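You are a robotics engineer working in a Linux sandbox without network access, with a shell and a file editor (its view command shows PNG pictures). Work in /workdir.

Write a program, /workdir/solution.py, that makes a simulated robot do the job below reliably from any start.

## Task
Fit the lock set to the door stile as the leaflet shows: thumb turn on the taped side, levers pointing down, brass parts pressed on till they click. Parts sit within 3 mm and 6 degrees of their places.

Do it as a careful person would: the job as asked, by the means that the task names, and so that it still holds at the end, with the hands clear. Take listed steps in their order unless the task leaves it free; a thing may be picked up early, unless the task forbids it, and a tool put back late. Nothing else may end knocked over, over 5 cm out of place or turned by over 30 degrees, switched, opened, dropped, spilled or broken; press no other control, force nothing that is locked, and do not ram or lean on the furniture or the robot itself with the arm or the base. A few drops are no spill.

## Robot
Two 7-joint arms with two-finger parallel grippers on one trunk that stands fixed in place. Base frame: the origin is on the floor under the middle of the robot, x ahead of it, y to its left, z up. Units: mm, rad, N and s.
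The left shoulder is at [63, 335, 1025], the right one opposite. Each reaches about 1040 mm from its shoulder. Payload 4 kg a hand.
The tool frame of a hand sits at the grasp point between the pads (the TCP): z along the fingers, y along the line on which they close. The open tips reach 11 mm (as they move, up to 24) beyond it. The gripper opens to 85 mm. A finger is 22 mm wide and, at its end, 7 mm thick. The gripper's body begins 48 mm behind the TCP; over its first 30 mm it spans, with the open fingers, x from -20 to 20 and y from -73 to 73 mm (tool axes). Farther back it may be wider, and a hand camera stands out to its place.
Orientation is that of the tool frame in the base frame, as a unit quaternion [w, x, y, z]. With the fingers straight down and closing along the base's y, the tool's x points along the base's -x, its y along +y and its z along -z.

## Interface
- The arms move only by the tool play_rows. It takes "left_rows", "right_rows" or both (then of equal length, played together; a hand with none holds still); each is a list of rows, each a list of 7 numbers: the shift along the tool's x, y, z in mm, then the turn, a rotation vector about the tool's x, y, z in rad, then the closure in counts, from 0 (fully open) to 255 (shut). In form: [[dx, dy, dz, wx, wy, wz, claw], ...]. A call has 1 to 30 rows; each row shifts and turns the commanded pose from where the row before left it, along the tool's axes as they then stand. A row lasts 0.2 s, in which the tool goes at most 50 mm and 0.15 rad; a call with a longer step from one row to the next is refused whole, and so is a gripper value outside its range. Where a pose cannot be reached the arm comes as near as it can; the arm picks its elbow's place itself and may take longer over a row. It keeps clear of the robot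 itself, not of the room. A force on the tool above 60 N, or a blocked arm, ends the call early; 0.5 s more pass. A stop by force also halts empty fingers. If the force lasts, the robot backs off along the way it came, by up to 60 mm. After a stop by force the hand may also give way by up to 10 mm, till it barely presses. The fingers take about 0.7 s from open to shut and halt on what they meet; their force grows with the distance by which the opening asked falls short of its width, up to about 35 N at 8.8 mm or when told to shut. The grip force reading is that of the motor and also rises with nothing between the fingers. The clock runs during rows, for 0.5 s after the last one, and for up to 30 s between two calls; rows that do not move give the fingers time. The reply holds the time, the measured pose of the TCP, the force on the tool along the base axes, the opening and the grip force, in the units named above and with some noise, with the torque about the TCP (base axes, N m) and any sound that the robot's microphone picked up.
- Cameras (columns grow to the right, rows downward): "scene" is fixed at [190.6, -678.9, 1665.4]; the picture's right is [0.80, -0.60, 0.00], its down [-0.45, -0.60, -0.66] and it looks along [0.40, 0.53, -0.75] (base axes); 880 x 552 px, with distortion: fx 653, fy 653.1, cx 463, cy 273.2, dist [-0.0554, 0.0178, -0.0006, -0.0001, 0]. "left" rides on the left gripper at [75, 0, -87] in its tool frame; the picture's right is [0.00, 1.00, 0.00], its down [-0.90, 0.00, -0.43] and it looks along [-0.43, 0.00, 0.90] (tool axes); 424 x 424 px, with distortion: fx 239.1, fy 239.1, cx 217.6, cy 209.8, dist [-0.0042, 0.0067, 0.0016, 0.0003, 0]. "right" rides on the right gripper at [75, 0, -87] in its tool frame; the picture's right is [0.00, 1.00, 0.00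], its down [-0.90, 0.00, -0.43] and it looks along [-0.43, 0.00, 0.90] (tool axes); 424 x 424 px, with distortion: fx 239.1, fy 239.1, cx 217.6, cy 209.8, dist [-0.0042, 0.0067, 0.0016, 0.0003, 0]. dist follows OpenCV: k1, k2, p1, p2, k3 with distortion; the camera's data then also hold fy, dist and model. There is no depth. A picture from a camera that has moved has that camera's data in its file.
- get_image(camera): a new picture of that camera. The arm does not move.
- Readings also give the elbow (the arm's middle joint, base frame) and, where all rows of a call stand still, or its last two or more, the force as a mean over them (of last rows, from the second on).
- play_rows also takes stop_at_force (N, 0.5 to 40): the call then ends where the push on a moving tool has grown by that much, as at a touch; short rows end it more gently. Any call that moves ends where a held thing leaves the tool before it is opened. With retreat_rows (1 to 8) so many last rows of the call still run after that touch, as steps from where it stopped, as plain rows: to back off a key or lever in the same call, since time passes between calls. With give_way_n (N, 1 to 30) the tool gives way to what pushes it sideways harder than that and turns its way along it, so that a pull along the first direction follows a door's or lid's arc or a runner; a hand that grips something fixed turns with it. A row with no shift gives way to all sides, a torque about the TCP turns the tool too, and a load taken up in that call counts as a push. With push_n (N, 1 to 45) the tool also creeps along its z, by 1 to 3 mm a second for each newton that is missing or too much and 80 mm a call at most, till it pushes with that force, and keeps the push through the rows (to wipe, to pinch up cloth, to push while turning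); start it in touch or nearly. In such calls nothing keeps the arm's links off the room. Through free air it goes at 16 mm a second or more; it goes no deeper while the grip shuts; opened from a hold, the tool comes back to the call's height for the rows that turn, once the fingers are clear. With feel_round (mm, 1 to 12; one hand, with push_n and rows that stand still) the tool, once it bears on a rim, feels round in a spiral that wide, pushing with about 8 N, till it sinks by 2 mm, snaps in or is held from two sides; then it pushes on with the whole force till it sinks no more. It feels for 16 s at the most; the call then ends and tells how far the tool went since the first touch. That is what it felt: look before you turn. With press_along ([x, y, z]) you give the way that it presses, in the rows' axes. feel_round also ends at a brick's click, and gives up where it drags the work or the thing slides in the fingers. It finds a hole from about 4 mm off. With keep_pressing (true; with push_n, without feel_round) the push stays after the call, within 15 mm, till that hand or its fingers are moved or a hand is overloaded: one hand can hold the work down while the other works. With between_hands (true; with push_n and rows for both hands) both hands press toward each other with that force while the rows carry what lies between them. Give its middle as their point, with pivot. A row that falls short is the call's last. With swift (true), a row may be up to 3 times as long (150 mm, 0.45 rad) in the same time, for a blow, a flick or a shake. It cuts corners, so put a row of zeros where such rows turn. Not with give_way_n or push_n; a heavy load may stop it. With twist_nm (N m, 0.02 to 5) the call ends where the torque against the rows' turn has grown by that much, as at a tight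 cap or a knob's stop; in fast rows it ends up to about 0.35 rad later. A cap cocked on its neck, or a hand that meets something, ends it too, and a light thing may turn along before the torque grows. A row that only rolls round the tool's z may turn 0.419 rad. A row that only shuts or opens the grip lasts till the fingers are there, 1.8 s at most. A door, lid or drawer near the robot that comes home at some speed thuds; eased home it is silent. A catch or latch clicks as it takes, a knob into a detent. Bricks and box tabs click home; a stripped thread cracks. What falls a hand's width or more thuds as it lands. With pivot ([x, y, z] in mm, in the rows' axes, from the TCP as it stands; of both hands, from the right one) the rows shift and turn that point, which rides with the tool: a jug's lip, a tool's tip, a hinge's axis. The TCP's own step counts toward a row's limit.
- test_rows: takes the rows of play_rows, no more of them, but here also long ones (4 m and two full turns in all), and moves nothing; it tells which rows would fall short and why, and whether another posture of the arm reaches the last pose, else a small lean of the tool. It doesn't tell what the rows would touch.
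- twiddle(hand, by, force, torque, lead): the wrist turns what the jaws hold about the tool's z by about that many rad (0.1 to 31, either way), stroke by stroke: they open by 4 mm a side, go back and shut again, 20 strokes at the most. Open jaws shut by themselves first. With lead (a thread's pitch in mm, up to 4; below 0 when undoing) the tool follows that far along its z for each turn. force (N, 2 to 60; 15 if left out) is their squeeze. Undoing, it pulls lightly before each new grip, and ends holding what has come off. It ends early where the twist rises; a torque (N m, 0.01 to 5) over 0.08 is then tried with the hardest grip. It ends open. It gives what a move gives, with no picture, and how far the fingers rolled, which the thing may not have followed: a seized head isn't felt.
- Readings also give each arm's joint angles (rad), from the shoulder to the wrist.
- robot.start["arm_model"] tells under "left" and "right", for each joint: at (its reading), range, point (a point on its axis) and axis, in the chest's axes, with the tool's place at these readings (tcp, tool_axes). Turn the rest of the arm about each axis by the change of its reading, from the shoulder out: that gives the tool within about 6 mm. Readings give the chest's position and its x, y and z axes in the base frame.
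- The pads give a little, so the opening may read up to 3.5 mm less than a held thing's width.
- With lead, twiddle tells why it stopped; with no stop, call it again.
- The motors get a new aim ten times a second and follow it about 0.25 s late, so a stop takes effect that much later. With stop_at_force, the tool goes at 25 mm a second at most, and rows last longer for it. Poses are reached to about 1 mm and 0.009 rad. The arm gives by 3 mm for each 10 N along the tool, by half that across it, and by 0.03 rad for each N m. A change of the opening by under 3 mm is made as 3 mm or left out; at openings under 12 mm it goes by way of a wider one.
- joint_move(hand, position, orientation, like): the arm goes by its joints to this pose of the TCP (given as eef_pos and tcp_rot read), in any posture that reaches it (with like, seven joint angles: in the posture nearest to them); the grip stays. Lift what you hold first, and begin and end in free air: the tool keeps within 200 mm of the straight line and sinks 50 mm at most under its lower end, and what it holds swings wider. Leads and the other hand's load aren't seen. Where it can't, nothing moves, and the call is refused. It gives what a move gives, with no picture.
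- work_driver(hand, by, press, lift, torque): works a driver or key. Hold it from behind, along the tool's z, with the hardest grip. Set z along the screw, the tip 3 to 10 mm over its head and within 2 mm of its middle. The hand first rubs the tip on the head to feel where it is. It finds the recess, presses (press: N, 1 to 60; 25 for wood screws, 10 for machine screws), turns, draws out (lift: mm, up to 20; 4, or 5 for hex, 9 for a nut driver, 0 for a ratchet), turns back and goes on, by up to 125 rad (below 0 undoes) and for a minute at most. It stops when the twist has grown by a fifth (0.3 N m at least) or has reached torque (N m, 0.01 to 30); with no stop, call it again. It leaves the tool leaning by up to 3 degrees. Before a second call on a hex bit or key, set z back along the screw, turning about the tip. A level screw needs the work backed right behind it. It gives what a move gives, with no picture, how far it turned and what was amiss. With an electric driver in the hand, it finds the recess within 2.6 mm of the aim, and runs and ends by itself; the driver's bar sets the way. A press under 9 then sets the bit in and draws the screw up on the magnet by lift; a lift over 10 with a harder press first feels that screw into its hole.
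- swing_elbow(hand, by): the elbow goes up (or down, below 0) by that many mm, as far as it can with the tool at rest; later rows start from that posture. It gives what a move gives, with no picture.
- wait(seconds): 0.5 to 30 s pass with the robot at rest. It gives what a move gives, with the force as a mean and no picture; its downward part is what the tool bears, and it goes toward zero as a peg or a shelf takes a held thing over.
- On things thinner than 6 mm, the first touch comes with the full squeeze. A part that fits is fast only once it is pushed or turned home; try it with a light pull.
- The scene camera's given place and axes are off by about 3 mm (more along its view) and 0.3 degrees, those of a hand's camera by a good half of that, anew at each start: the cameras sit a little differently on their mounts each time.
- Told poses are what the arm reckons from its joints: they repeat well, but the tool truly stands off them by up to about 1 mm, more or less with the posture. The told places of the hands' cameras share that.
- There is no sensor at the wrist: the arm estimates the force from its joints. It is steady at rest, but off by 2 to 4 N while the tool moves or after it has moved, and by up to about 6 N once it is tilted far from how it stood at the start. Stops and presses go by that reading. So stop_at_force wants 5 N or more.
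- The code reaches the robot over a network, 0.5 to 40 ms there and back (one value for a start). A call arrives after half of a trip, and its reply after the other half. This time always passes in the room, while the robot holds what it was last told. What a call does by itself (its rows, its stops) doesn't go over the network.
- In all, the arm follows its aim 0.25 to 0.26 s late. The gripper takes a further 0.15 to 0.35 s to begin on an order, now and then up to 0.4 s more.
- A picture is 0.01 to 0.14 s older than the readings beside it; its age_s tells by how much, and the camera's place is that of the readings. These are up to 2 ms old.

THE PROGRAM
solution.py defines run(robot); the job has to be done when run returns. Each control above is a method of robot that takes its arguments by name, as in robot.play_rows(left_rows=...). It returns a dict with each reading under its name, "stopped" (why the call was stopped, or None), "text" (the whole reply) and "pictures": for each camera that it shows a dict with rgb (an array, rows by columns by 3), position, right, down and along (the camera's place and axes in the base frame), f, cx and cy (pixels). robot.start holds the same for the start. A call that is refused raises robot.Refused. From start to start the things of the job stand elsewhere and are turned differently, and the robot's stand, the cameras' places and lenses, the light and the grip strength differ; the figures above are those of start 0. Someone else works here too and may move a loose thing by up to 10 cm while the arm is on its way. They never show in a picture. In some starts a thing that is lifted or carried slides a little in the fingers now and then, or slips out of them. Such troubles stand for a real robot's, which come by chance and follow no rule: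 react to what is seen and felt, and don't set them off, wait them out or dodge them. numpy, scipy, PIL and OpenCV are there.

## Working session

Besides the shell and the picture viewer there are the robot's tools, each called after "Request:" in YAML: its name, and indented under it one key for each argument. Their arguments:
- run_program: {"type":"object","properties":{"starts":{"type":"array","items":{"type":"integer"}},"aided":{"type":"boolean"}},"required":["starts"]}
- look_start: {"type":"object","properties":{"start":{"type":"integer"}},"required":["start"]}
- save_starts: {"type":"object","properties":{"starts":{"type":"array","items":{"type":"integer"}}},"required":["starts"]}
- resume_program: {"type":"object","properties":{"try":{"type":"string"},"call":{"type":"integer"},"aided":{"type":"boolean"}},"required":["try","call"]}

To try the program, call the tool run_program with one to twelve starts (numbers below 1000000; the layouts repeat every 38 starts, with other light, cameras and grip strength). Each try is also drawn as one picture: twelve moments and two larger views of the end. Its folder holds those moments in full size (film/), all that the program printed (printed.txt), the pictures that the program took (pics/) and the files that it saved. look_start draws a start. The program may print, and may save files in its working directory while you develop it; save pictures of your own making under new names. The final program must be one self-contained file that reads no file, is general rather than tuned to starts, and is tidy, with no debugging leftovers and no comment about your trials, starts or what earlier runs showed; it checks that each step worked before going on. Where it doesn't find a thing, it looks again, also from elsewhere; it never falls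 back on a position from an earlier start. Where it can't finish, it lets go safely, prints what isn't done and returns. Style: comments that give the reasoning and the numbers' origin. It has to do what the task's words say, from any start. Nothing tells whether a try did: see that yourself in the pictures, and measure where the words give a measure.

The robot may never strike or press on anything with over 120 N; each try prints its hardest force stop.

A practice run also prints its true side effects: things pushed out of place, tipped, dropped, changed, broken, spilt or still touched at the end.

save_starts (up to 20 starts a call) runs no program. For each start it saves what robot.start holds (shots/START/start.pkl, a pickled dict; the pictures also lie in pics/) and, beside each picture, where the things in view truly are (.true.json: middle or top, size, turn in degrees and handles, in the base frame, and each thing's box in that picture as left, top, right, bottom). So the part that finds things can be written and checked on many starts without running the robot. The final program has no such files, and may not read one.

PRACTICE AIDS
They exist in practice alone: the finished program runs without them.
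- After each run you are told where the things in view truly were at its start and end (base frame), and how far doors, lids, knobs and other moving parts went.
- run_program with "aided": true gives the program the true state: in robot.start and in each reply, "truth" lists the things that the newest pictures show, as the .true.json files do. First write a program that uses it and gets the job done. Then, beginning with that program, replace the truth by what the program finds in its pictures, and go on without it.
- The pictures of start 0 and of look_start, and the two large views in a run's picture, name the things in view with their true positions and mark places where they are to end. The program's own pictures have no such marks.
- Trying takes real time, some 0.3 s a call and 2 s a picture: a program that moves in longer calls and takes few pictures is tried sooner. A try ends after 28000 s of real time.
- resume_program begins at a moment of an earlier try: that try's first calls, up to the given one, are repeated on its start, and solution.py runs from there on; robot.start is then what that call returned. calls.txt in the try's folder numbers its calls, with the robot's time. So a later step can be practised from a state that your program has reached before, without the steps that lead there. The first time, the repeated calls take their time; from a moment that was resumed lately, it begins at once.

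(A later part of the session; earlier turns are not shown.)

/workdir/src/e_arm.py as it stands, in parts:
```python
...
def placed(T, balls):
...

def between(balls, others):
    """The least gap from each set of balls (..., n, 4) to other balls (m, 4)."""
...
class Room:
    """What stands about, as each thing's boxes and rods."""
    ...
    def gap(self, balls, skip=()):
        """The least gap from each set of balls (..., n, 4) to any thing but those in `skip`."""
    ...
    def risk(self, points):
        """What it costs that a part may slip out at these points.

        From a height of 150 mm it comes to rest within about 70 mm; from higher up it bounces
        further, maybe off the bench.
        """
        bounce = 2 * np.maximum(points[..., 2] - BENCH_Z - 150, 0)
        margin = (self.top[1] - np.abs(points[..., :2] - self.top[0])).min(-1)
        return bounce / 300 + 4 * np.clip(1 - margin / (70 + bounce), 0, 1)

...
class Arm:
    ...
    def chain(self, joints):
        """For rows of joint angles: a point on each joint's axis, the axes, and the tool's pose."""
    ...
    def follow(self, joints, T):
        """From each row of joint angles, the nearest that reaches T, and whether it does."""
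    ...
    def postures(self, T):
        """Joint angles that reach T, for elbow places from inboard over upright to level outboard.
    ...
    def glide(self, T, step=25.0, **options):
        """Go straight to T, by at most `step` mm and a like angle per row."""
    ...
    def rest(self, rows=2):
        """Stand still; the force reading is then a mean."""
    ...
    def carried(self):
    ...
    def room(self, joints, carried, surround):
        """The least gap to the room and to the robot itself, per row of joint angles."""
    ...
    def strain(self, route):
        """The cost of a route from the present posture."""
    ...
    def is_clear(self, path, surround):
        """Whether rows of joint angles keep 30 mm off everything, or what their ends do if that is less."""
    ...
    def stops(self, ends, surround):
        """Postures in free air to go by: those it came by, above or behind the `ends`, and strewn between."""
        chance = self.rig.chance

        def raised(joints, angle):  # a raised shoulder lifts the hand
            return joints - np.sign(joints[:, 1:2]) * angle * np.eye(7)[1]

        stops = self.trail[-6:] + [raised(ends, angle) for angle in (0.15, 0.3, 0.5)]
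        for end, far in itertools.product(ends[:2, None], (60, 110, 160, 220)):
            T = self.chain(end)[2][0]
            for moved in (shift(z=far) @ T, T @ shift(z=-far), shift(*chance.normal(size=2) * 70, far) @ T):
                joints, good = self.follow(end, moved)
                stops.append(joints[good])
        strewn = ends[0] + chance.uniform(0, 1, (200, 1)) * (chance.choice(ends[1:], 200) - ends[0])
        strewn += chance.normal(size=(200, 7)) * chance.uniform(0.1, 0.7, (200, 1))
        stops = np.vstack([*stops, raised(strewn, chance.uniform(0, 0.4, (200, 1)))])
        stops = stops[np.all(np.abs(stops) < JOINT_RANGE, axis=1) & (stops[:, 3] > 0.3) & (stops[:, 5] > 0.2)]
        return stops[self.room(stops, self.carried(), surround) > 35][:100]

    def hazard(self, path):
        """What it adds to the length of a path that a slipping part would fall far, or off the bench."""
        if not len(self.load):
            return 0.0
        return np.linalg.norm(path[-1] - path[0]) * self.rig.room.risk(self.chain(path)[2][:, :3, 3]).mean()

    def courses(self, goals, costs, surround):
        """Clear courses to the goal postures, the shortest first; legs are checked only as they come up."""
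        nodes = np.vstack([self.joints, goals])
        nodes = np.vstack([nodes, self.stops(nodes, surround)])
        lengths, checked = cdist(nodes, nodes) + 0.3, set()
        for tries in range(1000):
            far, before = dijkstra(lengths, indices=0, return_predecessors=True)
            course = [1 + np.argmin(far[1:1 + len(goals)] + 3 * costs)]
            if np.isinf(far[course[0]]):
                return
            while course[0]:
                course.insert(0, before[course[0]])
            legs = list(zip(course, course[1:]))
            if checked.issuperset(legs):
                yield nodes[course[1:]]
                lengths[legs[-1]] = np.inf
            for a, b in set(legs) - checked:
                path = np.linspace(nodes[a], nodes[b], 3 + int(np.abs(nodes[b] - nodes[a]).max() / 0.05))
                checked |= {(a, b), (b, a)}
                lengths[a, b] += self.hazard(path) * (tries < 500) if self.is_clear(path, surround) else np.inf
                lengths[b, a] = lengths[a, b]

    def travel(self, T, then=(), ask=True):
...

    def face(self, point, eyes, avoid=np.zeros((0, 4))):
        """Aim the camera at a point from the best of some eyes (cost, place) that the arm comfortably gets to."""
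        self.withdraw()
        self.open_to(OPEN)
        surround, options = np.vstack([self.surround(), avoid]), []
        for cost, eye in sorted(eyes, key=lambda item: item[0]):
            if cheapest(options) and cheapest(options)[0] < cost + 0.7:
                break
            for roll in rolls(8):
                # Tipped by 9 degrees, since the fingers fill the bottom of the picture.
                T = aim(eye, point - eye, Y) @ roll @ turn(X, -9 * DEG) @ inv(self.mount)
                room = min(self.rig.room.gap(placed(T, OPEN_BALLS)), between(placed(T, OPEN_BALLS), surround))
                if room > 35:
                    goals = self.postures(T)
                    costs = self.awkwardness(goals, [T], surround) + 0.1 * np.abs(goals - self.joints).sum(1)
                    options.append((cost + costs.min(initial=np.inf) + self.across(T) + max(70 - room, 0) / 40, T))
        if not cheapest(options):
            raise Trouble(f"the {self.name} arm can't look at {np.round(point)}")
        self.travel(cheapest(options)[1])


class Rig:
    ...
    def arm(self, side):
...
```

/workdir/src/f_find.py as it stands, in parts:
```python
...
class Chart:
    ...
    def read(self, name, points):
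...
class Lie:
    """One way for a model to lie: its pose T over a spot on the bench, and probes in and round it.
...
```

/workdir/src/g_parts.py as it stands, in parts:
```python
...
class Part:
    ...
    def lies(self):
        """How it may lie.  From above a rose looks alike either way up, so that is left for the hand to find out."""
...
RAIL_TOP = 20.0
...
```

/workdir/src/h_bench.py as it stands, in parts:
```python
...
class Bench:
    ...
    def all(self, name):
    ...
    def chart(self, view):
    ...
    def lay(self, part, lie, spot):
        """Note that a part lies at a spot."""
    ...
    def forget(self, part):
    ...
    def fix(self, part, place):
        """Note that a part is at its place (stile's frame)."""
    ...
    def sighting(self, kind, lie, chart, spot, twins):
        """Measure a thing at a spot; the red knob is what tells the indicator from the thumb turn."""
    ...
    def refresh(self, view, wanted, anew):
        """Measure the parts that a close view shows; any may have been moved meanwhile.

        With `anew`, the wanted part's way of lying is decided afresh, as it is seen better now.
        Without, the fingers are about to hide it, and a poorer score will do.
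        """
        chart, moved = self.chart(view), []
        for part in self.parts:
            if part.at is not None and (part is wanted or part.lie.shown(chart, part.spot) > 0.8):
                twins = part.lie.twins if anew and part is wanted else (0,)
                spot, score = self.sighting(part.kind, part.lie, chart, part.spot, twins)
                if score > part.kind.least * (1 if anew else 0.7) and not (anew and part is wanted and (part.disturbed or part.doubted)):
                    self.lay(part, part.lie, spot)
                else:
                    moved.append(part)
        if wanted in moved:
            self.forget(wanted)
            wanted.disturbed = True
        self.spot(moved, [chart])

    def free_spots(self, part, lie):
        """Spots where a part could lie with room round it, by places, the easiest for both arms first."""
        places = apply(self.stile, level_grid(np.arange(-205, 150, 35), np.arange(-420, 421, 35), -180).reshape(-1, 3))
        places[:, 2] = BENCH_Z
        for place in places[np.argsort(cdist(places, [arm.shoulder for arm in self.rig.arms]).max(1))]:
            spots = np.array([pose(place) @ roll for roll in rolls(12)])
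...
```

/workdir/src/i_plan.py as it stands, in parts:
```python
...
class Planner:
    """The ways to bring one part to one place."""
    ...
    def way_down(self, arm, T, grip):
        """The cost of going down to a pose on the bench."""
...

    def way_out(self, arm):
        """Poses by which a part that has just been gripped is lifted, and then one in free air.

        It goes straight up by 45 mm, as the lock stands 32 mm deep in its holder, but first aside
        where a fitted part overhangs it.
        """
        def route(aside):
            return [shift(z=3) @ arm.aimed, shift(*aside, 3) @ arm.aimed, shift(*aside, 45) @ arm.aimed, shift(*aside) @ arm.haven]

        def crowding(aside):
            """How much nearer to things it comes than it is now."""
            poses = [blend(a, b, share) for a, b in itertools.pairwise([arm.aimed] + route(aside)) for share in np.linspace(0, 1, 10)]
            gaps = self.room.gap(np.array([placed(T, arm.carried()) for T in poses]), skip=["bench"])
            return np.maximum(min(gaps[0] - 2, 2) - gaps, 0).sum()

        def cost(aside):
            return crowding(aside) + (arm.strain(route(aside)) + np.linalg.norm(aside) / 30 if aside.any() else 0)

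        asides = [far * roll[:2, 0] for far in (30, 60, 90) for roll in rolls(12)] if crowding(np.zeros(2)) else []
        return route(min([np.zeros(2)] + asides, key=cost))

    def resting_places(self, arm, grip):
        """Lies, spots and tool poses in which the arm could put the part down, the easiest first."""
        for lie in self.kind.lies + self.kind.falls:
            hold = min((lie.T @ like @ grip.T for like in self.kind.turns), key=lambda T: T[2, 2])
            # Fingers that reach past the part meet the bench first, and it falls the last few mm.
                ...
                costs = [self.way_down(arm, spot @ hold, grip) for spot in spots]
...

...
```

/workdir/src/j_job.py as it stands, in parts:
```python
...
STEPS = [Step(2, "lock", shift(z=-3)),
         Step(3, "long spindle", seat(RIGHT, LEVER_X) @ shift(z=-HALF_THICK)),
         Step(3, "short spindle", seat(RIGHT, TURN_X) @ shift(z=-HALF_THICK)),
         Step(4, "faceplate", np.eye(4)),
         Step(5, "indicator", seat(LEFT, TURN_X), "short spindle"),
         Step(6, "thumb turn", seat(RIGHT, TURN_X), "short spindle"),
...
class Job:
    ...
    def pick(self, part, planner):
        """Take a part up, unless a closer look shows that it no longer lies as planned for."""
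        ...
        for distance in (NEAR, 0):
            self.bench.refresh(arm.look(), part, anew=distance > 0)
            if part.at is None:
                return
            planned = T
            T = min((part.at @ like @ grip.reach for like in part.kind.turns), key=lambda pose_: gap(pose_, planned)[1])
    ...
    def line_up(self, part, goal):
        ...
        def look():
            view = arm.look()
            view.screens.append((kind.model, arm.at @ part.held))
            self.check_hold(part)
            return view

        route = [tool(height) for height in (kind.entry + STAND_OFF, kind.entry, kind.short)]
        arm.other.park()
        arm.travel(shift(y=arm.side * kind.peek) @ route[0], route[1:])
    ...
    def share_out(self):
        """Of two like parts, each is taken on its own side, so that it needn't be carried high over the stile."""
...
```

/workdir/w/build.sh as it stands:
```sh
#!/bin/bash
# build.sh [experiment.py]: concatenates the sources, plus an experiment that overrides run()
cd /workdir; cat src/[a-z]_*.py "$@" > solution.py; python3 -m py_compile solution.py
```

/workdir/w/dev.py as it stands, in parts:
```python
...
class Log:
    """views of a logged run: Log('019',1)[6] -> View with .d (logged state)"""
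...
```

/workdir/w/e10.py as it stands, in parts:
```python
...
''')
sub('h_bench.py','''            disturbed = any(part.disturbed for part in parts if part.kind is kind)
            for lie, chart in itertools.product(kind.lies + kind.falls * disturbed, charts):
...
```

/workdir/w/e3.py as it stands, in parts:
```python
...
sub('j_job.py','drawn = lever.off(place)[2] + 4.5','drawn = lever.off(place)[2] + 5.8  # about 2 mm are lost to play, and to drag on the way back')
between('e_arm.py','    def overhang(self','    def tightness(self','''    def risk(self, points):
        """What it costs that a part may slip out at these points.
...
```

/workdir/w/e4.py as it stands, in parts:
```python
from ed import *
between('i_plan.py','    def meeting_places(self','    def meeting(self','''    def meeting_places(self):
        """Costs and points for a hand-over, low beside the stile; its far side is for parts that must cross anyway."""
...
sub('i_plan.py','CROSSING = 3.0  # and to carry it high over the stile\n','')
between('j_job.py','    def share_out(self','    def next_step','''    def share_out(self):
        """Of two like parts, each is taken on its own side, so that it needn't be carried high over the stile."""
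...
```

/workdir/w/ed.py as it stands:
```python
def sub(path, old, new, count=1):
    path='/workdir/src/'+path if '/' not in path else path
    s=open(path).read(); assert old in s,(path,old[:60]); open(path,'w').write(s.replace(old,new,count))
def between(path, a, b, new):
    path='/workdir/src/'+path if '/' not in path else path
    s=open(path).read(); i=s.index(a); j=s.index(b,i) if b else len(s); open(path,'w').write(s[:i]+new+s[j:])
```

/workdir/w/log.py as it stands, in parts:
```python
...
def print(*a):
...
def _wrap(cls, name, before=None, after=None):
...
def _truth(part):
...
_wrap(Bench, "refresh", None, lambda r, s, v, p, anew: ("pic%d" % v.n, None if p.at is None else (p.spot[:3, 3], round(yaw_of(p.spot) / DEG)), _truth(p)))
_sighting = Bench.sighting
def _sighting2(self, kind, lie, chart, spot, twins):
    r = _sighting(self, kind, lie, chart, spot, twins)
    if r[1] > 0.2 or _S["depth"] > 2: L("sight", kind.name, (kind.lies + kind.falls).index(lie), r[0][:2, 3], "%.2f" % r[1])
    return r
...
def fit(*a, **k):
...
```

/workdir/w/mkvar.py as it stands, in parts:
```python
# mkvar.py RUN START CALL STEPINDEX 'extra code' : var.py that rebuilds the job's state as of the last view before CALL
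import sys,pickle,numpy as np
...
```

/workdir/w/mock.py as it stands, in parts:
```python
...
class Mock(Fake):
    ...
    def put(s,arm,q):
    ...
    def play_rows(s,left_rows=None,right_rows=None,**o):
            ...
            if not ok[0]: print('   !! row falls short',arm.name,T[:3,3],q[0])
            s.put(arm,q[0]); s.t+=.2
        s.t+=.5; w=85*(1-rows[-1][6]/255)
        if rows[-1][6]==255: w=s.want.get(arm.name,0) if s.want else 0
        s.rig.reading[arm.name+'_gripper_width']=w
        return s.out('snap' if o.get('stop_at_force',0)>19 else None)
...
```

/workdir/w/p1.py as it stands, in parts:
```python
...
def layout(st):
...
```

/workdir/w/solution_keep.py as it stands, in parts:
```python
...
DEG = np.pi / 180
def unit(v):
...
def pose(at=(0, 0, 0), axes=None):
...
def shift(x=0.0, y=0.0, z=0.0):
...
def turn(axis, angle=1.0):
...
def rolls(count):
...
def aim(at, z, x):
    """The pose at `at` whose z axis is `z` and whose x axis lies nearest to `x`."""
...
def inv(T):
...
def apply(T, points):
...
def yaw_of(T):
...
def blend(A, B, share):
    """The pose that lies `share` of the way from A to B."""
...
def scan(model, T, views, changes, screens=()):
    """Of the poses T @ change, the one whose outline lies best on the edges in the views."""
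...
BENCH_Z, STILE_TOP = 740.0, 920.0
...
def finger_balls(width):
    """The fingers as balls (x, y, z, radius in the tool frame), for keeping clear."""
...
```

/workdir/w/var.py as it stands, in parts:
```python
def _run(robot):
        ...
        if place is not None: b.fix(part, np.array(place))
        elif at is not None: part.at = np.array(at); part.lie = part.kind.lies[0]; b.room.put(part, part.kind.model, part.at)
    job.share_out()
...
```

```bash
cd /workdir/w; cat > e5.py <<'EOF'
from ed import *
sub('e_arm.py','return bounce / 300 + 4 * np.clip(1 - margin / (70 + bounce), 0, 1)','return bounce / 300 + 12 * np.clip(1 - margin / (70 + bounce), 0, 1) ** 2')
sub('e_arm.py','''"""Postures in free air to go by: those it came by, above or behind the `ends`, and strewn between."""''','''"""Postures in free air to go by: those it came by, above or behind the `ends`, just over the stile, and strewn between."""''')
sub('e_arm.py','''        strewn = ends[0] + chance''','''        for end, share, z in itertools.product(ends[1:], (0.1, 0.3, 0.5, 0.7, 0.9), (80, 120)) if len(self.load) else ():
            path = np.array([ends[0], ends[0] + share * (end - ends[0]), end])
            first, T, last = self.chain(path)[2]
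            T[:3, 3] = *blend(first, last, share)[:2, 3], STILE_TOP + z
            joints, good = self.follow(path[1:2], T)
            stops.append(joints[good])
        strewn = ends[0] + chance''')
sub('e_arm.py','surround) > 35][:100]','surround) > 35][:120]')
between('i_plan.py','    def way_out(self','    def resting_places','''    def way_out(self, arm):
        """Poses by which a part that has just been gripped is lifted, and then one in free air.

        It goes straight up by 45 mm, as the lock stands 32 mm deep in its holder, but first aside
        where a fitted part overhangs it.  It goes on up, or back by the way the hand came.
        """
        def route(aside, end):
            return [shift(z=3) @ arm.aimed, shift(*aside, 3) @ arm.aimed, shift(*aside, 45) @ arm.aimed, shift(*aside) @ end]

        def crowding(route):
            """How much nearer to things it comes than it is now."""
            poses = [blend(a, b, share) for a, b in itertools.pairwise([arm.aimed] + route) for share in np.linspace(0, 1, 10)]
            gaps = self.room.gap(np.array([placed(T, arm.carried()) for T in poses]), skip=["bench"])
            return np.maximum(min(gaps[0] - 2, 2) - gaps, 0).sum()

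        def cost(route):
            tight = max(30 - self.room.gap(placed(route[-1], arm.carried())), 0) / 15
            return crowding(route) + min(arm.strain(route), 20) + gap(*route[:2])[0] / 30 + tight + self.room.risk(route[-1][:3, 3])

        asides = [np.zeros(2)]
        if crowding(route(asides[0], arm.haven)):
            asides += [far * roll[:2, 0] for far in (30, 60, 90) for roll in rolls(12)]
        return min((route(aside, end) for aside in asides for end in (arm.haven, shift(z=100) @ arm.aimed)), key=cost)

''')
s=open('mock.py').read()
s=s.replace("            s.put(arm,q[0]); s.t+=.2\n","""            s.put(arm,q[0]); s.t+=.2
            if len(arm.load) and np.linalg.norm(r[:3])>1:
                k=[p.kind.name for p in s.job.bench.parts if p.arm is arm][0][:2]; z=s.stat.setdefault(k,[0,0,0]); z[1]+=.2; z[2]+=.2*s.rig.room.risk(T[:3,3])
""")
open('mock.py','w').write(s)
EOF
python e5.py; (H=1 timeout 560 python mock.py 0 22 3 6 7 > l1.txt 2>&1 &) ; H=1 timeout 560 python mock.py 18 19 26 5 27 28; sleep 12; cat l1.txt
```

```text
   ro right [ 0.8  0.9  0.4  0.8 -0.1  1.4  1.7] -> [ 0.3  0.3  0.1  0.9 -0.4  1.1  2. ] [ 44. 104.  22.] [ 76.   6. 433.] top 433 risk 7
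   ro right [ 0.3  0.3  0.1  0.9 -0.4  1.1  2. ] -> [-0.6  1.  -0.4  1.6 -0.9  1.3  2.6] [ 76.   6. 433.] [ -23. -151.   -6.] top 433 risk 7
18 sim 947 cpu 48 lo:350/35/11 sh:146/8/0 fa:278/16/2 in:136/11/0 th:165/18/0 ro:613/29/15 le:222/42/2
   in left [ 0.4  0.5 -1.1  2.   1.1  1.1  1. ] -> [-0.5  1.2 -2.1  1.7  0.1  1.2  1.7] [-197.  -56.   41.] [-267.   -4.  315.] top 315 risk 38
   in left [-0.5  1.2 -2.1  1.7  0.1  1.2  1.7] -> [-0.9  1.4 -1.4  1.6  0.3  0.9  1.5] [-267.   -4.  315.] [ 52. 150. -22.] top 315 risk 13
   ro right [ 1.2  1.1 -0.4  0.8  0.7  1.8 -1. ] -> [ 0.9  0.7 -0.1  1.2 -0.4  1.8 -0.4] [-207.   83.  -67.] [-303.   42.   69.] top 69 risk 29
   ro right [ 0.9  0.7 -0.1  1.2 -0.4  1.8 -0.4] -> [ 0.3  0.4  0.4  1.   0.3  1.5 -1.3] [-303.   42.   69.] [  83. -438.  247.] top 247 risk 15
   ro right [ 0.3  0.4  0.4  1.   0.3  1.5 -1.3] -> [-0.1  1.2 -0.4  1.1 -0.6  1.6 -2. ] [  83. -438.  247.] [ -31. -138.  -52.] top 247 risk 3
19 sim 957 cpu 45 lo:350/32/11 sh:300/10/3 fa:278/9/3 in:495/12/54 th:147/16/0 ro:427/33/48 le:217/37/2
   ro left [ 0.6  1.  -0.9  1.2  0.9  1.4  0.7] -> [ 0.7  1.  -0.9  0.9  0.8  1.6  0.8] [-189.  -40.  -38.] [-204. -105.   22.] top 22 risk 3
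   ro left [ 0.7  1.  -0.9  0.9  0.8  1.6  0.8] -> [ 0.2  0.2 -1.   1.2  0.4  1.3  1.1] [-204. -105.   22.] [-199.   -7.  332.] top 332 risk 23
   ro left [ 0.2  0.2 -1.   1.2  0.4  1.3  1.1] -> [-0.7  1.5 -1.3  1.5  0.1  0.7  1.7] [-199.   -7.  332.] [-23. 152. -19.] top 332 risk 17
26 sim 950 cpu 37 lo:350/31/11 sh:146/19/0 fa:280/9/3 in:154/19/5 th:147/15/0 ro:512/32/43 le:214/46/1
   ro right [ 0.7  0.8 -0.4  1.   0.4  1.5  0.3] -> [-0.   0.7 -0.3  1.2 -1.1  1.4  2.7] [-163.   91.   47.] [-67.  52. 276.] top 276 risk 53
   ro right [-0.   0.7 -0.3  1.2 -1.1  1.4  2.7] -> [-0.4  1.  -0.4  1.5 -1.   1.2  2.5] [-67.  52. 276.] [ -21. -147.    5.] top 276 risk 4
5 sim 931 cpu 35 lo:350/30/10 sh:155/16/0 fa:280/9/3 in:137/9/0 th:192/9/0 ro:456/30/59 le:159/41/0
   fa right [ 0.3  0.8  0.9  1.1 -0.7  1.3 -1.2] -> [0.7 0.9 0.3 0.6 0.2 1.8 0.8] [ 113. -364.   48.] [ 52. -99. 116.] top 116 risk 4
   fa right [0.7 0.9 0.3 0.6 0.2 1.8 0.8] -> [ 0.5  0.8 -0.   0.5 -0.   1.7  2.6] [ 52. -99. 116.] [ 37.  -3. 194.] top 194 risk 12
27 sim 955 cpu 46 lo:350/30/11 sh:176/16/0 fa:374/16/19 in:136/15/0 th:150/14/0 ro:202/22/11 le:229/43/1
   le left [ 1.5  0.9  0.9  1.3 -0.5  0.9 -0.9] -> [ 1.6  0.3  0.7  1.4 -0.2  0.5 -1.1] [-166. -109.   13.] [-203. -145.  299.] top 299 risk 14
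   le left [ 1.6  0.3  0.7  1.4 -0.2  0.5 -1.1] -> [ 1.2  0.8  0.3  1.5  1.5  0.3 -0.5] [-203. -145.  299.] [ -64. -162.   14.] top 299 risk 33
28 sim 909 cpu 41 lo:350/31/12 sh:146/17/0 fa:278/8/2 in:150/10/1 th:146/14/0 ro:191/21/0 le:479/42/48
   ro left [ 0.7  1.3 -1.5  0.9  2.1  1.7 -1.5] -> [ 0.3  0.3 -1.   1.1  0.1  1.8 -0.6] [ -98. -145.   39.] [-459.   83.  314.] top 314 risk 61
   ro left [ 0.3  0.3 -1.   1.1  0.1  1.8 -0.6] -> [ 0.3  0.5 -0.5  1.6 -1.2  1.5  0.2] [-459.   83.  314.] [-439.  -46.  292.] top 314 risk 53
   ro left [ 0.3  0.5 -0.5  1.6 -1.2  1.5  0.2] -> [ 0.2  0.7  0.   2.1 -2.4  1.1  1.1] [-439.  -46.  292.] [-31. 135.  40.] top 292 risk 37
0 sim 973 cpu 45 lo:350/30/11 sh:146/17/0 fa:280/9/3 in:136/17/0 th:171/17/1 ro:494/40/151 le:151/40/0
   th right [ 0.4  1.  -1.1  1.7  1.2  1.2  1.2] -> [ 0.   1.  -1.7  1.4  0.5  1.1  0.8] [-273.  148.  -77.] [-362.  220.  211.] top 211 risk 30
   th right [ 0.   1.  -1.7  1.4  0.5  1.1  0.8] -> [-0.6  1.4 -1.4  0.8  0.2  1.3  1.5] [-362.  220.  211.] [  38. -145.   57.] top 211 risk 14
   ro left [ 0.6  0.7 -0.2  0.7  0.5  1.2 -1.4] -> [-0.   0.3  0.3  1.4 -1.6  0.8 -0.2] [  1. -51. 210.] [ 99. 335. 386.] top 386 risk 35
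   ro left [-0.   0.3  0.3  1.4 -1.6  0.8 -0.2] -> [-0.   0.9  0.   2.  -2.1  1.4  1.3] [ 99. 335. 386.] [-26. 140.  29.] top 386 risk 13
22 sim 938 cpu 48 lo:350/33/12 sh:146/17/0 fa:280/10/3 in:154/18/0 th:391/11/47 ro:566/34/50 le:146/43/0
   lo right [-0.   0.6 -1.2  1.6  1.   0.9 -0.8] -> [-0.9  1.  -1.9  1.7  1.3  1.4 -1.1] [  5. 359. 125.] [ 84. -47. 163.] top 163 risk 5
   ro right [-1.3  0.7 -1.4  1.9  0.6  1.2  1.6] -> [-1.2  0.7 -1.6  1.7  0.3  1.4  1.4] [-128. -156.   16.] [-144.   -5.  120.] top 120 risk 4
   ro right [-1.2  0.7 -1.6  1.7  0.3  1.4  1.4] -> [-0.3  1.1 -1.7  2.   1.2  1.1  0.2] [-144.   -5.  120.] [-138.  261.  -13.] top 120 risk 10
   le right [-0.1  0.3  0.5  1.8 -0.6  0.5 -2.2] -> [ 0.7  0.6  0.   1.5 -0.6  0.7 -0.4] [  75. -266.  113.] [-57. 477.  32.] top 113 risk 4
   le right [-0.7  0.8 -1.3  2.   0.1  0.8  2.5] -> [-1.1  1.  -1.3  1.3 -0.3  1.   2.3] [-157.  177.   10.] [146. -72. 229.] top 229 risk 5
3 sim 995 cpu 79 lo:350/31/15 sh:146/15/0 fa:278/11/4 in:147/16/0 th:147/15/0 ro:300/44/14 le:409/50/19
   ro right [ 0.9  0.9  0.8  0.8 -0.2  1.  -1. ] -> [-0.2  0.7  0.2  1.2 -0.7  0.8 -0.2] [ 72. 143. 155.] [ 105. -401.   49.] top 155 risk 3
   ro left [-0.3  1.1 -1.   1.3 -0.2  0.8  0.4] -> [-0.5  1.  -0.8  1.7 -1.6  0.8  1. ] [-60. 104.  33.] [-23. 147. 120.] top 121 risk 11
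6 sim 939 cpu 48 lo:350/30/11 sh:146/16/0 fa:280/10/3 in:154/19/1 th:158/15/0 ro:335/34/18 le:168/41/1
   lo left [-0.3  0.4 -0.1  1.5 -0.3  0.7  1.1] -> [ 0.9  0.6  0.6  1.2 -0.1  0.8 -0.4] [ 60. 367. 111.] [ 82.  54. 184.] top 184 risk 6
   ro right [0.7 1.  0.  0.6 0.2 1.3 2.2] -> [ 0.6  0.5  0.2  0.8 -0.   1.6  2.3] [ 46. 102.  54.] [-51. -70. 223.] top 223 risk 4
   ro right [ 0.6  0.5  0.2  0.8 -0.   1.6  2.3] -> [-0.5  1.2 -0.3  1.4 -1.   1.4  2.5] [-51. -70. 223.] [ -39. -197.  -43.] top 223 risk 5
7 sim 939 cpu 42 lo:364/35/16 sh:153/17/0 fa:280/10/3 in:147/18/0 th:147/10/0 ro:403/23/9 le:173/45/0
```

```bash
cd /workdir/w; cat > e6.py <<'EOF'
from ed import *
between('e_arm.py','    def hazard(self','    def courses','''    def hazards(self, nodes):
        """The mean risk to a held part on the leg between each two postures."""
        halves = np.array([nodes[:, None] + share * (nodes - nodes[:, None]) for share in (1 / 8, 3 / 8)])
        risks = self.rig.room.risk(self.chain(halves.reshape(-1, 7))[2][:, :3, 3]).reshape(halves.shape[:3]).mean(0)
        return (risks + risks.T) / 2

''')
sub('e_arm.py','''        lengths, checked = cdist(nodes, nodes) + 0.3, set()
        for tries in range(1000):''','''        lengths, checked = cdist(nodes, nodes) * (1 + (self.hazards(nodes) if len(self.load) else 0)) + 0.3, set()
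        for _ in range(1000):''')
sub('e_arm.py','''                lengths[a, b] += self.hazard(path) * (tries < 500) if self.is_clear(path, surround) else np.inf
                lengths[b, a] = lengths[a, b]
''','''                if not self.is_clear(path, surround):
                    lengths[a, b] = lengths[b, a] = np.inf
''')
EOF
python e6.py; (H=1 timeout 560 python mock.py 0 22 3 6 7 > l1.txt 2>&1 &) ; H=1 timeout 560 python mock.py 18 19 26 5 27 28; sleep 5; cat l1.txt
```

```text
18 sim 948 cpu 36 lo:350/35/11 sh:146/8/0 fa:278/16/2 in:136/11/0 th:165/18/0 ro:333/30/4 le:222/42/2
   in left [ 0.3  0.8 -1.1  2.   1.2  1.2  0.8] -> [ 0.   0.9 -1.7  2.2  1.1  1.7  1.2] [-165.  -14.  -43.] [-205.  107.   12.] top 12 risk 5
   ro right [ 1.2  1.1 -0.4  0.8  0.7  1.8 -1. ] -> [ 0.9  0.7 -0.1  1.2 -0.4  1.8 -0.4] [-207.   83.  -67.] [-303.   42.   69.] top 69 risk 29
   ro right [ 0.9  0.7 -0.1  1.2 -0.4  1.8 -0.4] -> [ 0.3  0.4  0.4  1.   0.3  1.5 -1.3] [-303.   42.   69.] [  83. -438.  247.] top 247 risk 15
   ro right [ 0.3  0.4  0.4  1.   0.3  1.5 -1.3] -> [-0.1  1.2 -0.4  1.1 -0.6  1.6 -2. ] [  83. -438.  247.] [ -31. -138.  -52.] top 247 risk 3
19 sim 958 cpu 35 lo:350/32/11 sh:300/10/4 fa:278/9/3 in:192/13/7 th:147/16/0 ro:427/33/48 le:217/37/2
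26 sim 952 cpu 30 lo:350/31/11 sh:146/19/0 fa:280/9/3 in:154/19/5 th:147/15/0 ro:287/35/5 le:214/46/1
5 sim 929 cpu 31 lo:350/30/10 sh:155/16/0 fa:280/9/3 in:137/9/0 th:192/9/0 ro:278/29/4 le:159/41/0
   lo left [-1.1  0.7 -1.3  2.   1.3  0.6 -1. ] -> [-0.   0.6 -1.2  1.4  1.2  1.3 -1.3] [ 13. 426.  37.] [ 29.  60. 170.] top 170 risk 4
27 sim 953 cpu 30 lo:350/30/12 sh:176/16/0 fa:278/15/6 in:136/15/0 th:150/14/0 ro:202/22/11 le:229/43/1
   le left [ 1.6  0.9  0.7  1.4 -0.6  0.6 -0.8] -> [ 1.2  0.8  0.3  1.5  1.5  0.3 -0.5] [-230. -201.  -48.] [ -64. -162.   14.] top 14 risk 4
28 sim 908 cpu 27 lo:350/31/12 sh:146/17/0 fa:278/8/2 in:150/10/1 th:146/14/0 ro:191/21/0 le:196/42/5
   ro left [ 0.7  1.2 -1.4  1.   2.2  1.6 -1.7] -> [-0.6  1.4 -1.7  0.5  1.6  1.7 -0.6] [ -84. -156.  161.] [ 56. 658. -16.] top 161 risk 8
   ro left [-0.6  1.4 -1.7  0.5  1.6  1.7 -0.6] -> [-0.   1.  -0.4  1.1 -0.   1.3 -0.1] [ 56. 658. -16.] [-103.  235. -100.] top -16 risk 4
0 sim 975 cpu 32 lo:350/30/11 sh:146/17/0 fa:280/9/3 in:136/17/0 th:179/16/2 ro:341/42/14 le:151/40/0
   th right [-0.1  1.1 -1.3  1.4  0.6  0.9  1.3] -> [-0.5  1.4 -1.6  1.1  0.   0.6  1.6] [-149.  128.   14.] [133. -37. 232.] top 232 risk 5
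22 sim 935 cpu 34 lo:350/33/12 sh:146/17/0 fa:280/10/3 in:154/18/0 th:412/11/9 ro:390/31/5 le:146/43/0
   lo right [-0.3  0.8 -1.4  1.7  1.2  1.  -1. ] -> [-1.2  0.7 -1.9  1.8  1.1  1.1 -0.9] [ 48. 260.  80.] [ 29. -60. 170.] top 170 risk 5
   ro right [-1.3  1.  -1.4  1.9  0.6  1.2  1.6] -> [-0.7  0.3 -1.3  1.8  1.3  0.8  1.2] [-138. -122.  -44.] [120.  61. 278.] top 278 risk 3
   ro right [-0.7  0.3 -1.3  1.8  1.3  0.8  1.2] -> [-0.3  1.  -1.4  2.   0.9  0.8  0.4] [120.  61. 278.] [-157.  267.  -45.] top 278 risk 4
   le right [ 0.5  0.5  1.4  1.7 -1.1  1.  -1.9] -> [ 1.4  0.6  0.6  1.7 -0.4  1.   1.5] [  90. -225.  166.] [-196.  338.  -34.] top 166 risk 7
   le right [-0.7  1.1 -1.3  2.   0.1  0.8  2.5] -> [-1.1  1.  -1.3  1.3 -0.3  1.   2.3] [-181.  198.  -13.] [146. -72. 229.] top 229 risk 3
3 sim 990 cpu 55 lo:350/31/13 sh:146/15/0 fa:278/11/4 in:147/16/0 th:147/15/0 ro:458/43/7 le:409/49/17
6 sim 936 cpu 33 lo:350/30/11 sh:146/16/0 fa:280/10/3 in:154/19/1 th:158/15/0 ro:285/31/2 le:168/41/1
7 sim 935 cpu 27 lo:350/34/11 sh:153/17/0 fa:280/10/3 in:147/18/0 th:147/10/0 ro:327/23/2 le:173/45/0
```

```bash
cd /workdir/w; cat > e7.py <<'EOF'
from ed import *
sub('e_arm.py','for share in (1 / 8, 3 / 8)])','for share in (0.05, 0.23, 0.41)])')
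sub('h_bench.py','''    def free_spots(self''','''    def gauge(self, part, views):
        """Find how high each end of a fallen spindle lies, as it may lean on the rest.

        It has been measured in the first view, so its ends lie on two of that view's rays.
        """
        model, eye = part.kind.model, views[0].eye
        rays = apply(part.at, model[0].high[2] * np.array([-Z, Z])) - eye
        changes = []
        for heights in itertools.product(BENCH_Z + np.arange(3, RAIL_TOP + 15, 1.5), repeat=2):
            a, b = eye + rays * ((heights - eye[2]) / rays[:, 2])[:, None]
            changes.append(inv(part.at) @ aim((a + b) / 2, b - a, part.at[:3, 0]))
        at = fit(model, scan(model, part.at, views, changes), views, (1.5, 1.5, 3, 2, 2, 0.1), reach=3)[0]
        spot = pose((*at[:2, 3], BENCH_Z)) @ turn(Z, yaw_of(part.spot))
        self.lay(part, Lie(model, inv(spot) @ at, stand=RAIL_TOP), spot)

    def free_spots(self''')
sub('j_job.py','''            self.bench.refresh(arm.look(), part, anew=distance > 0)
            if part.at is None:
                return
''','''            view = arm.look()
            self.bench.refresh(view, part, anew=distance > 0)
            if part.at is None:
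                return
            if distance and part.disturbed and len(part.failures) > 1 and "spindle" in part.kind.name:
                self.bench.gauge(part, [view] + arm.look_aside())
''')
sub('e_arm.py','''    def face(self, point''','''    def look_aside(self):
        """Views from 60 mm to the left and the right, as far as there is room."""
        start, views = self.aimed, []
        for T in (start @ shift(y=y) for y in (60, -60)):
            if self.rig.room.gap(placed(T, self.carried())) > 15 and np.isfinite(self.strain([T])):
                self.glide(T)
                views.append(self.look())
        self.glide(start)
        return views

    def face(self, point''')
s=open('log.py').read()
s=s.replace("(kind.lies + kind.falls).index(lie)","(kind.lies + kind.falls + [lie]).index(lie)")
s=s.replace("_sighting = Bench.sighting",'_wrap(Bench, "gauge", None, lambda r, s, p, v: (len(v), p.at[:3, 3], round(np.arcsin(p.at[2, 2]) / DEG, 1), _truth(p)))\n_sighting = Bench.sighting')
open('log.py','w').write(s)
EOF
python e7.py; cat > ga.py <<'EOF'
from dev import *
import p1
lg=Log('054','555'); job=p1.layout(555%38); b=job.bench; v=lg[15]; b.stile=v.d['stile']
for p,(n,at,h,pl) in zip(b.parts,lg[16].d['parts']):
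    b.forget(p)
    if pl is not None: b.fix(p,pl)
    elif at is not None: b.lay(p,p.kind.lies[0],at@inv(p.kind.lies[0].T))
p=b.all('long spindle')[0]; print(p.at[:3,3])
b.gauge(p,[lg[15],lg[14]]); print(p.at[:3,3],np.arcsin(p.at[2,2])/DEG)
pl=Planner(b,p,STEPS[1].place); r=pl.pick(p.at); print(r and (r[0],r[1].name,p.kind.grips.index(r[2]),r[3][:3,3]))
for i,g in enumerate(p.kind.grips): print(i,[ (round(float(b.room.gap(placed(T,finger_balls(g.width+12)),skip=[p])),1), round(float(pl.way_down(b.rig.arms[1],T,g)),1)) for T in (p.at@l@g.reach for l in p.kind.turns) if T[2,2]<-.5])
print(b.sighting(p.kind,p.lie,b.chart(lg[16]),p.spot,(0,)))
EOF
python ga.py
```

```text
[ 577.23 -396.9   764.08]
[ 576.68 -395.45  764.49] -3.3210981224246727
(np.float64(0.8698228974445542), 'right', 0, array([ 554.88, -341.34,  779.89]))
0 [(14.9, 0.0), (2.1, 0.2)]
1 [(14.9, 0.0), (2.1, 0.2)]
2 [(15.0, inf), (2.3, inf)]
3 [(15.0, inf), (2.3, inf)]
4 [(19.8, 0.0), (6.6, 0.0)]
5 [(19.8, 0.0), (6.6, 0.0)]
6 [(20.1, 0.0), (6.8, 0.2)]
7 [(20.1, 0.0), (6.8, 0.2)]
(array([[  -0.37,   -0.93,   -0.  ,  577.4 ],
       [   0.93,   -0.37,   -0.  , -397.08],
       [  -0.  ,   -0.  ,    1.  ,  740.34],
       [   0.  ,    0.  ,    0.  ,    1.  ]]), np.float64(0.7804042718156186))
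```

```bash
cd /workdir/w; python - <<'EOF'
from dev import *
lg=Log('054','555'); p=np.array([576,-397,755.])
for i in (14,15,16,17): print(i,unit(lg[i].eye-p).round(2),np.linalg.norm(lg[i].eye-p).round())
s=open('mkvar.py').read()
s=s.replace("part.at = np.array(at); part.lie = part.kind.lies[0]; b.room.put(part, part.kind.model, part.at)","lie = min(part.kind.lies + part.kind.falls, key=lambda l: np.linalg.norm((np.array(at) @ inv(l.T))[2] - (0, 0, 100 * 0.01, BENCH_Z))); b.lay(part, lie, np.array(at) @ inv(lie.T))")
open('mkvar.py','w').write(s)
EOF
python mkvar.py 054 555 90 1 'part.disturbed = part.doubted = True; part.failures = [None]'; ./build.sh w/log.py w/var.py
```

```text
14 [-0.05  0.13  0.99] 406.0
15 [-0.12  0.33  0.94] 264.0
16 [-0.1   0.28  0.95] 190.0
17 [-0.14  0.34  0.93] 263.0
```

Request:
resume_program:
  try: "054_start555"
  call: 90
  aided: true

```text
start 555: the program ran to its end; ended at 348 s after 118 calls; force stops 0; side effects: none; picture: runs/055_start555/film.png
truly, at the start (base frame, mm): mortise lock middle [682.0, 206.0, 799.0], turned -111.0 degrees; long spindle middle [575.0, -467.0, 764.0], turned -85.0 degrees; short spindle middle [516.0, -472.0, 763.0], turned -85.0 degrees; lock faceplate middle [635.0, -463.0, 761.0], turned 5.0 degrees; lever rose middle [571.0, -9.0, 745.0], turned -92.0 degrees; lever rose middle [391.0, -155.0, 745.0], turned -140.0 degrees; red indicator middle [466.0, 337.0, 750.0], turned -24.0 degrees; thumb turn middle [625.0, -201.0, 758.0], turned 43.0 degrees; door lever middle [418.0, 118.0, 749.0], turned -162.0 degrees; door lever middle [448.0, -333.0, 749.0], turned -173.0 degrees
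truly, at the end (base frame, mm): mortise lock middle [570.0, -99.0, 887.0], turned -90.0 degrees; long spindle middle [531.0, -99.0, 863.0], turned -90.0 degrees; short spindle middle [515.0, -472.0, 763.0], turned -85.0 degrees; lock faceplate middle [635.0, -463.0, 761.0], turned 5.0 degrees; lever rose middle [571.0, -9.0, 745.0], turned -92.0 degrees; lever rose middle [391.0, -155.0, 745.0], turned -140.0 degrees; red indicator middle [466.0, 337.0, 750.0], turned -24.0 degrees; thumb turn middle [625.0, -201.0, 758.0], turned 43.0 degrees; door lever middle [418.0, 118.0, 749.0], turned -162.0 degrees; door lever middle [448.0, -333.0, 749.0], turned -173.0 degrees
[116] True False
time 348.4 calls 118 cpu 16
```

```bash
cd /workdir/w; grep -v "sight\|travel" ../runs/055_start555/log.txt | cut -c1-170 | head -40
```

```text
   2   174 do ======== long spindle cpu 1
   2   174  pick 
   2   174   pick -> 0.9 right #0 z[ 0.2 -0.5 -0.9]
   6   179   refresh -> ('pic0', (array([ 577.7, -396.9,  740. ]), 112), [([576.0, -397.0, 755.0], -68.0, 12)])
  13   186   gauge -> (3, array([ 577.5, -397. ,  755.7]), np.float64(-12.4), [([576.0, -397.0, 755.0], -68.0, 12)])
  13   186  pick -> -
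  13   186  pick 
  13   186   pick -> 1.6 right #1 z[-0.1  0.3 -1. ]
  16   191   refresh -> ('pic3', None, [([576.0, -397.0, 755.0], -68.0, 12)])
  16   191  pick -> -
  16   191  find [ 577.5 -397.   740. ]
  19   196  find -> (array([ 578.6, -399.4]), 0, [([576.0, -397.0, 755.0], -68.0, 12)])
  19   196  pick 
  19   196   pick -> 1.5 left #0 z[ 0.2 -0.5 -0.9]
  25   222   refresh -> ('pic5', (array([ 574.3, -392.9,  740.1]), 112), [([576.0, -397.0, 755.0], -68.0, 12)])
  32   230   gauge -> (3, array([ 575.1, -394.9,  753.5]), np.float64(-11.2), [([576.0, -397.0, 755.0], -68.0, 12)])
  32   230  pick -> -
  32   230  pick 
  32   230   pick -> 1.9 right #0 z[-0.1  0.3 -0.9]
  37   243   refresh -> ('pic8', (array([ 577.9, -402. ,  740.2]), 112), [([576.0, -397.0, 755.0], -68.0, 12)])
  44   251   gauge -> (3, array([ 575.7, -397.1,  755.5]), np.float64(-11.4), [([576.0, -397.0, 755.0], -68.0, 12)])
  48   255   refresh -> ('pic11', (array([ 575.5, -396.8,  740.5]), 112), [([576.0, -397.0, 755.0], -68.0, 12)])
  50   259   creep -> False right at [ 594.8 -445.7  785.9] F[-1.  -1.4  0.9] w19.4
  53   262   grasp -> width 7.9 F[-1.2  0.1  0.9] off [-1.1  0.   0.3] [ 0. -0.  0.]
  55   265  pick -> right w8 #0
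  55   265  insert right w8 #0
  67   282   held_pose pic14 w7.9 off [0.1 0.  2.1] [ 0.  -0.4 -0. ] [0.6, 0.6] err [-2.1 -0.4 -1.1] tilt 1/89
  72   285   held_pose pic16 w7.9 off [-1.4  0.   1.5] [-0.  -0.5 -0. ] [0.63, 0.63] err [-0.2  0.  -0.5] tilt 1/90
  82   294   tare -> [-0.3  0.5 -1.3] [ 0.5 -0.1 87.9] [-0.2 -0.1  0.3] F[0. 0. 0.] w7.9 [('l', -187.0)]
  83   299   creep -> False [ 0.1 -0.2  5.3] [-0.  -0.1  0.3] F[-1.1  1.4  1.6] w7.9 [('l', -105.0)]
  86   304  secure 
 101   321   tare -> [ 0.3 -0.7 -0.2] right at [ 530.7 -196.   864.5] F[0. 0. 0.] w0.0
 102   323   creep -> False right at [ 530.6 -178.9  864.6] F[-0.8  0.2  0.8] w0.0
 112   332  secure 
 116   340   stands_out pic18 0.2 [0.6, 0.6] ([531.0, -99.0, 863.0], -90.0, 0)
 116   340 PRINT True False
 118   348 END [('mortise lock', [570.0, -99.0, 887.0]), ('long spindle', [531.0, -99.0, 863.0]), ('short spindle', [515.0, -472.0, 763.0]), ('lock faceplate', [635.0, -4
```

```bash
cd /workdir/w; cat > e8.py <<'EOF'
from ed import *
sub('h_bench.py','''                if score > part.kind.least * (1 if anew else 0.7) and not (anew and part is wanted and (part.disturbed or part.doubted)):
''','''                unsure = anew and part is wanted and (part.disturbed or part.doubted) and part.lie in part.lies
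                if score > part.kind.least * (1 if anew else 0.7) and not unsure:
''')
EOF
python e8.py; ./build.sh w/log.py; (timeout 280 python mock.py 9 10 11 12 13 14 > l1.txt 2>&1 &) ; timeout 280 python mock.py 29 30 31 32 33 34; sleep 5; cat l1.txt
```

```text
29 sim 959 cpu 28 lo:350/34/12 sh:146/17/0 fa:280/12/4 in:182/11/0 th:158/18/0 ro:147/27/0 le:146/47/0
30 sim 993 cpu 32 lo:349/34/11 sh:146/18/1 fa:278/9/3 in:137/13/0 th:373/41/81 ro:178/22/0 le:232/45/1
31 sim 947 cpu 27 lo:349/29/10 sh:146/16/0 fa:280/12/4 in:136/17/0 th:195/12/0 ro:184/24/0 le:180/52/1
32 sim 967 cpu 30 lo:349/29/10 sh:149/17/0 fa:280/10/3 in:154/15/0 th:149/10/0 ro:253/24/1 le:215/52/1
33 sim 919 cpu 30 lo:350/29/11 sh:166/17/0 fa:278/9/3 in:137/18/0 th:200/16/2 ro:142/23/0 le:227/40/2
34 sim 977 cpu 29 lo:350/31/11 sh:179/16/0 fa:278/16/7 in:136/18/0 th:147/11/0 ro:170/28/0 le:176/49/0
9 sim 964 cpu 30 lo:349/31/11 sh:146/18/0 fa:300/15/4 in:157/10/0 th:150/18/0 ro:165/29/0 le:200/38/2
10 sim 953 cpu 32 lo:350/29/11 sh:146/18/0 fa:278/16/8 in:137/10/0 th:147/11/0 ro:300/31/2 le:164/45/0
11 sim 934 cpu 28 lo:349/33/11 sh:146/18/0 fa:280/10/3 in:136/19/0 th:306/13/20 ro:142/27/0 le:204/43/0
12 sim 938 cpu 30 lo:350/33/11 sh:146/18/0 fa:280/10/3 in:136/16/0 th:196/10/0 ro:166/27/2 le:187/43/0
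   !! row falls short right [690.44 111.76 813.63] [ 0.72  1.36 -0.36  0.3   0.74  1.41 -1.35]
13 sim 923 cpu 29 lo:350/33/12 sh:146/18/0 fa:280/9/3 in:186/12/0 th:147/9/0 ro:142/32/0 le:200/41/1
14 sim 934 cpu 28 lo:350/29/10 sh:146/17/0 fa:278/11/4 in:136/14/0 th:147/9/0 ro:142/28/0 le:161/44/0
```

```bash
cd /workdir/w; (H=1 timeout 280 python mock.py 11 > l1.txt 2>&1 &) ; H=1 timeout 280 python mock.py 30; cat l1.txt; python - <<'EOF'
from dev import *
import p1
for st in (30,11):
    job=p1.layout(st); b=job.bench; job.share_out(); print(b.stile[:2,3],[(p.kind.name,(p.at-b.stile)[:2,3].astype(int).tolist()) for p in b.parts if p.at is not None])
    for s in STEPS[:5]: b.forget(job.parts[s]); b.fix(job.parts[s],s.place)
    p=job.parts[STEPS[5]]; pl=Planner(b,p,STEPS[5].place); r=pl.pick(p.at); print(r[0],r[1].name,p.kind.grips.index(r[2]),r[3][:3,2])
EOF
```

```text
   th right [-0.   0.5  0.4  1.8 -0.5  1.2  1.1] -> [ 1.5  0.6  0.   1.8  0.8  1.2 -2.5] [-146. -302.  -20.] [-286.  104.  -11.] top -11 risk 33
   th right [ 1.5  0.6  0.   1.8  0.8  1.2 -2.5] -> [ 1.5  0.8  0.   1.8  0.8  1.2 -2.5] [-286.  104.  -11.] [-287.   83.  -70.] top -11 risk 5
   th right [ 1.3  0.5  0.7  1.8 -0.4  1.  -2.5] -> [ 0.8  0.4  0.3  1.6 -0.4  0.9 -1.4] [-205.   35.  -15.] [-100.   86.  102.] top 102 risk 12
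   th right [ 0.8  0.4  0.3  1.6 -0.4  0.9 -1.4] -> [ 0.4  0.6  0.5  1.3 -0.5  0.6 -0.5] [-100.   86.  102.] [ 233. -188.  193.] top 193 risk 9
   th right [ 0.4  0.6  0.5  1.3 -0.5  0.6 -0.5] -> [-0.   0.5  0.4  1.8 -0.5  1.2  1.1] [ 233. -188.  193.] [-146. -302.  -20.] top 193 risk 6
30 sim 993 cpu 35 lo:349/34/11 sh:146/18/1 fa:278/9/3 in:137/13/0 th:373/41/81 ro:178/22/0 le:232/45/1
   th right [1.1 0.7 0.  1.3 0.2 1.2 0.7] -> [1.1 0.4 0.  1.3 0.2 1.2 0.7] [-215.   46.  -33.] [-206.   61.  126.] top 126 risk 7
   th right [1.1 0.4 0.  1.3 0.2 1.2 0.7] -> [ 0.5  0.6  0.4  1.3 -0.1  1.5  1. ] [-206.   61.  126.] [ -63. -287.   60.] top 126 risk 7
11 sim 934 cpu 29 lo:349/33/11 sh:146/18/0 fa:280/10/3 in:136/19/0 th:306/13/20 ro:142/27/0 le:204/43/0
[570. -50.] [('lock', [19, 415]), ('long spindle', [-141, -368]), ('short spindle', [-200, -358]), ('faceplate', [-82, -379]), ('indicator', [-119, 168]), ('thumb turn', [-32, -52]), ('rose', [31, 237]), ('lever', [90, 104]), ('rest', [-141, -368]), ('rose', [-188, -70]), ('lever', [43, -161])]
16.41952873735109 right 155 [ 0.12  0.7  -0.71]
[570.  50.] [('lock', [27, 352]), ('long spindle', [-76, -384]), ('short spindle', [-133, -365]), ('faceplate', [-19, -402]), ('indicator', [189, 222]), ('thumb turn', [-214, 44]), ('rose', [62, 115]), ('lever', [85, 239]), ('rest', [-76, -384]), ('rose', [-175, -184]), ('lever', [-9, -162])]
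0.7604205507619614 right 3 [ 0.06 -0.2  -0.98]
```

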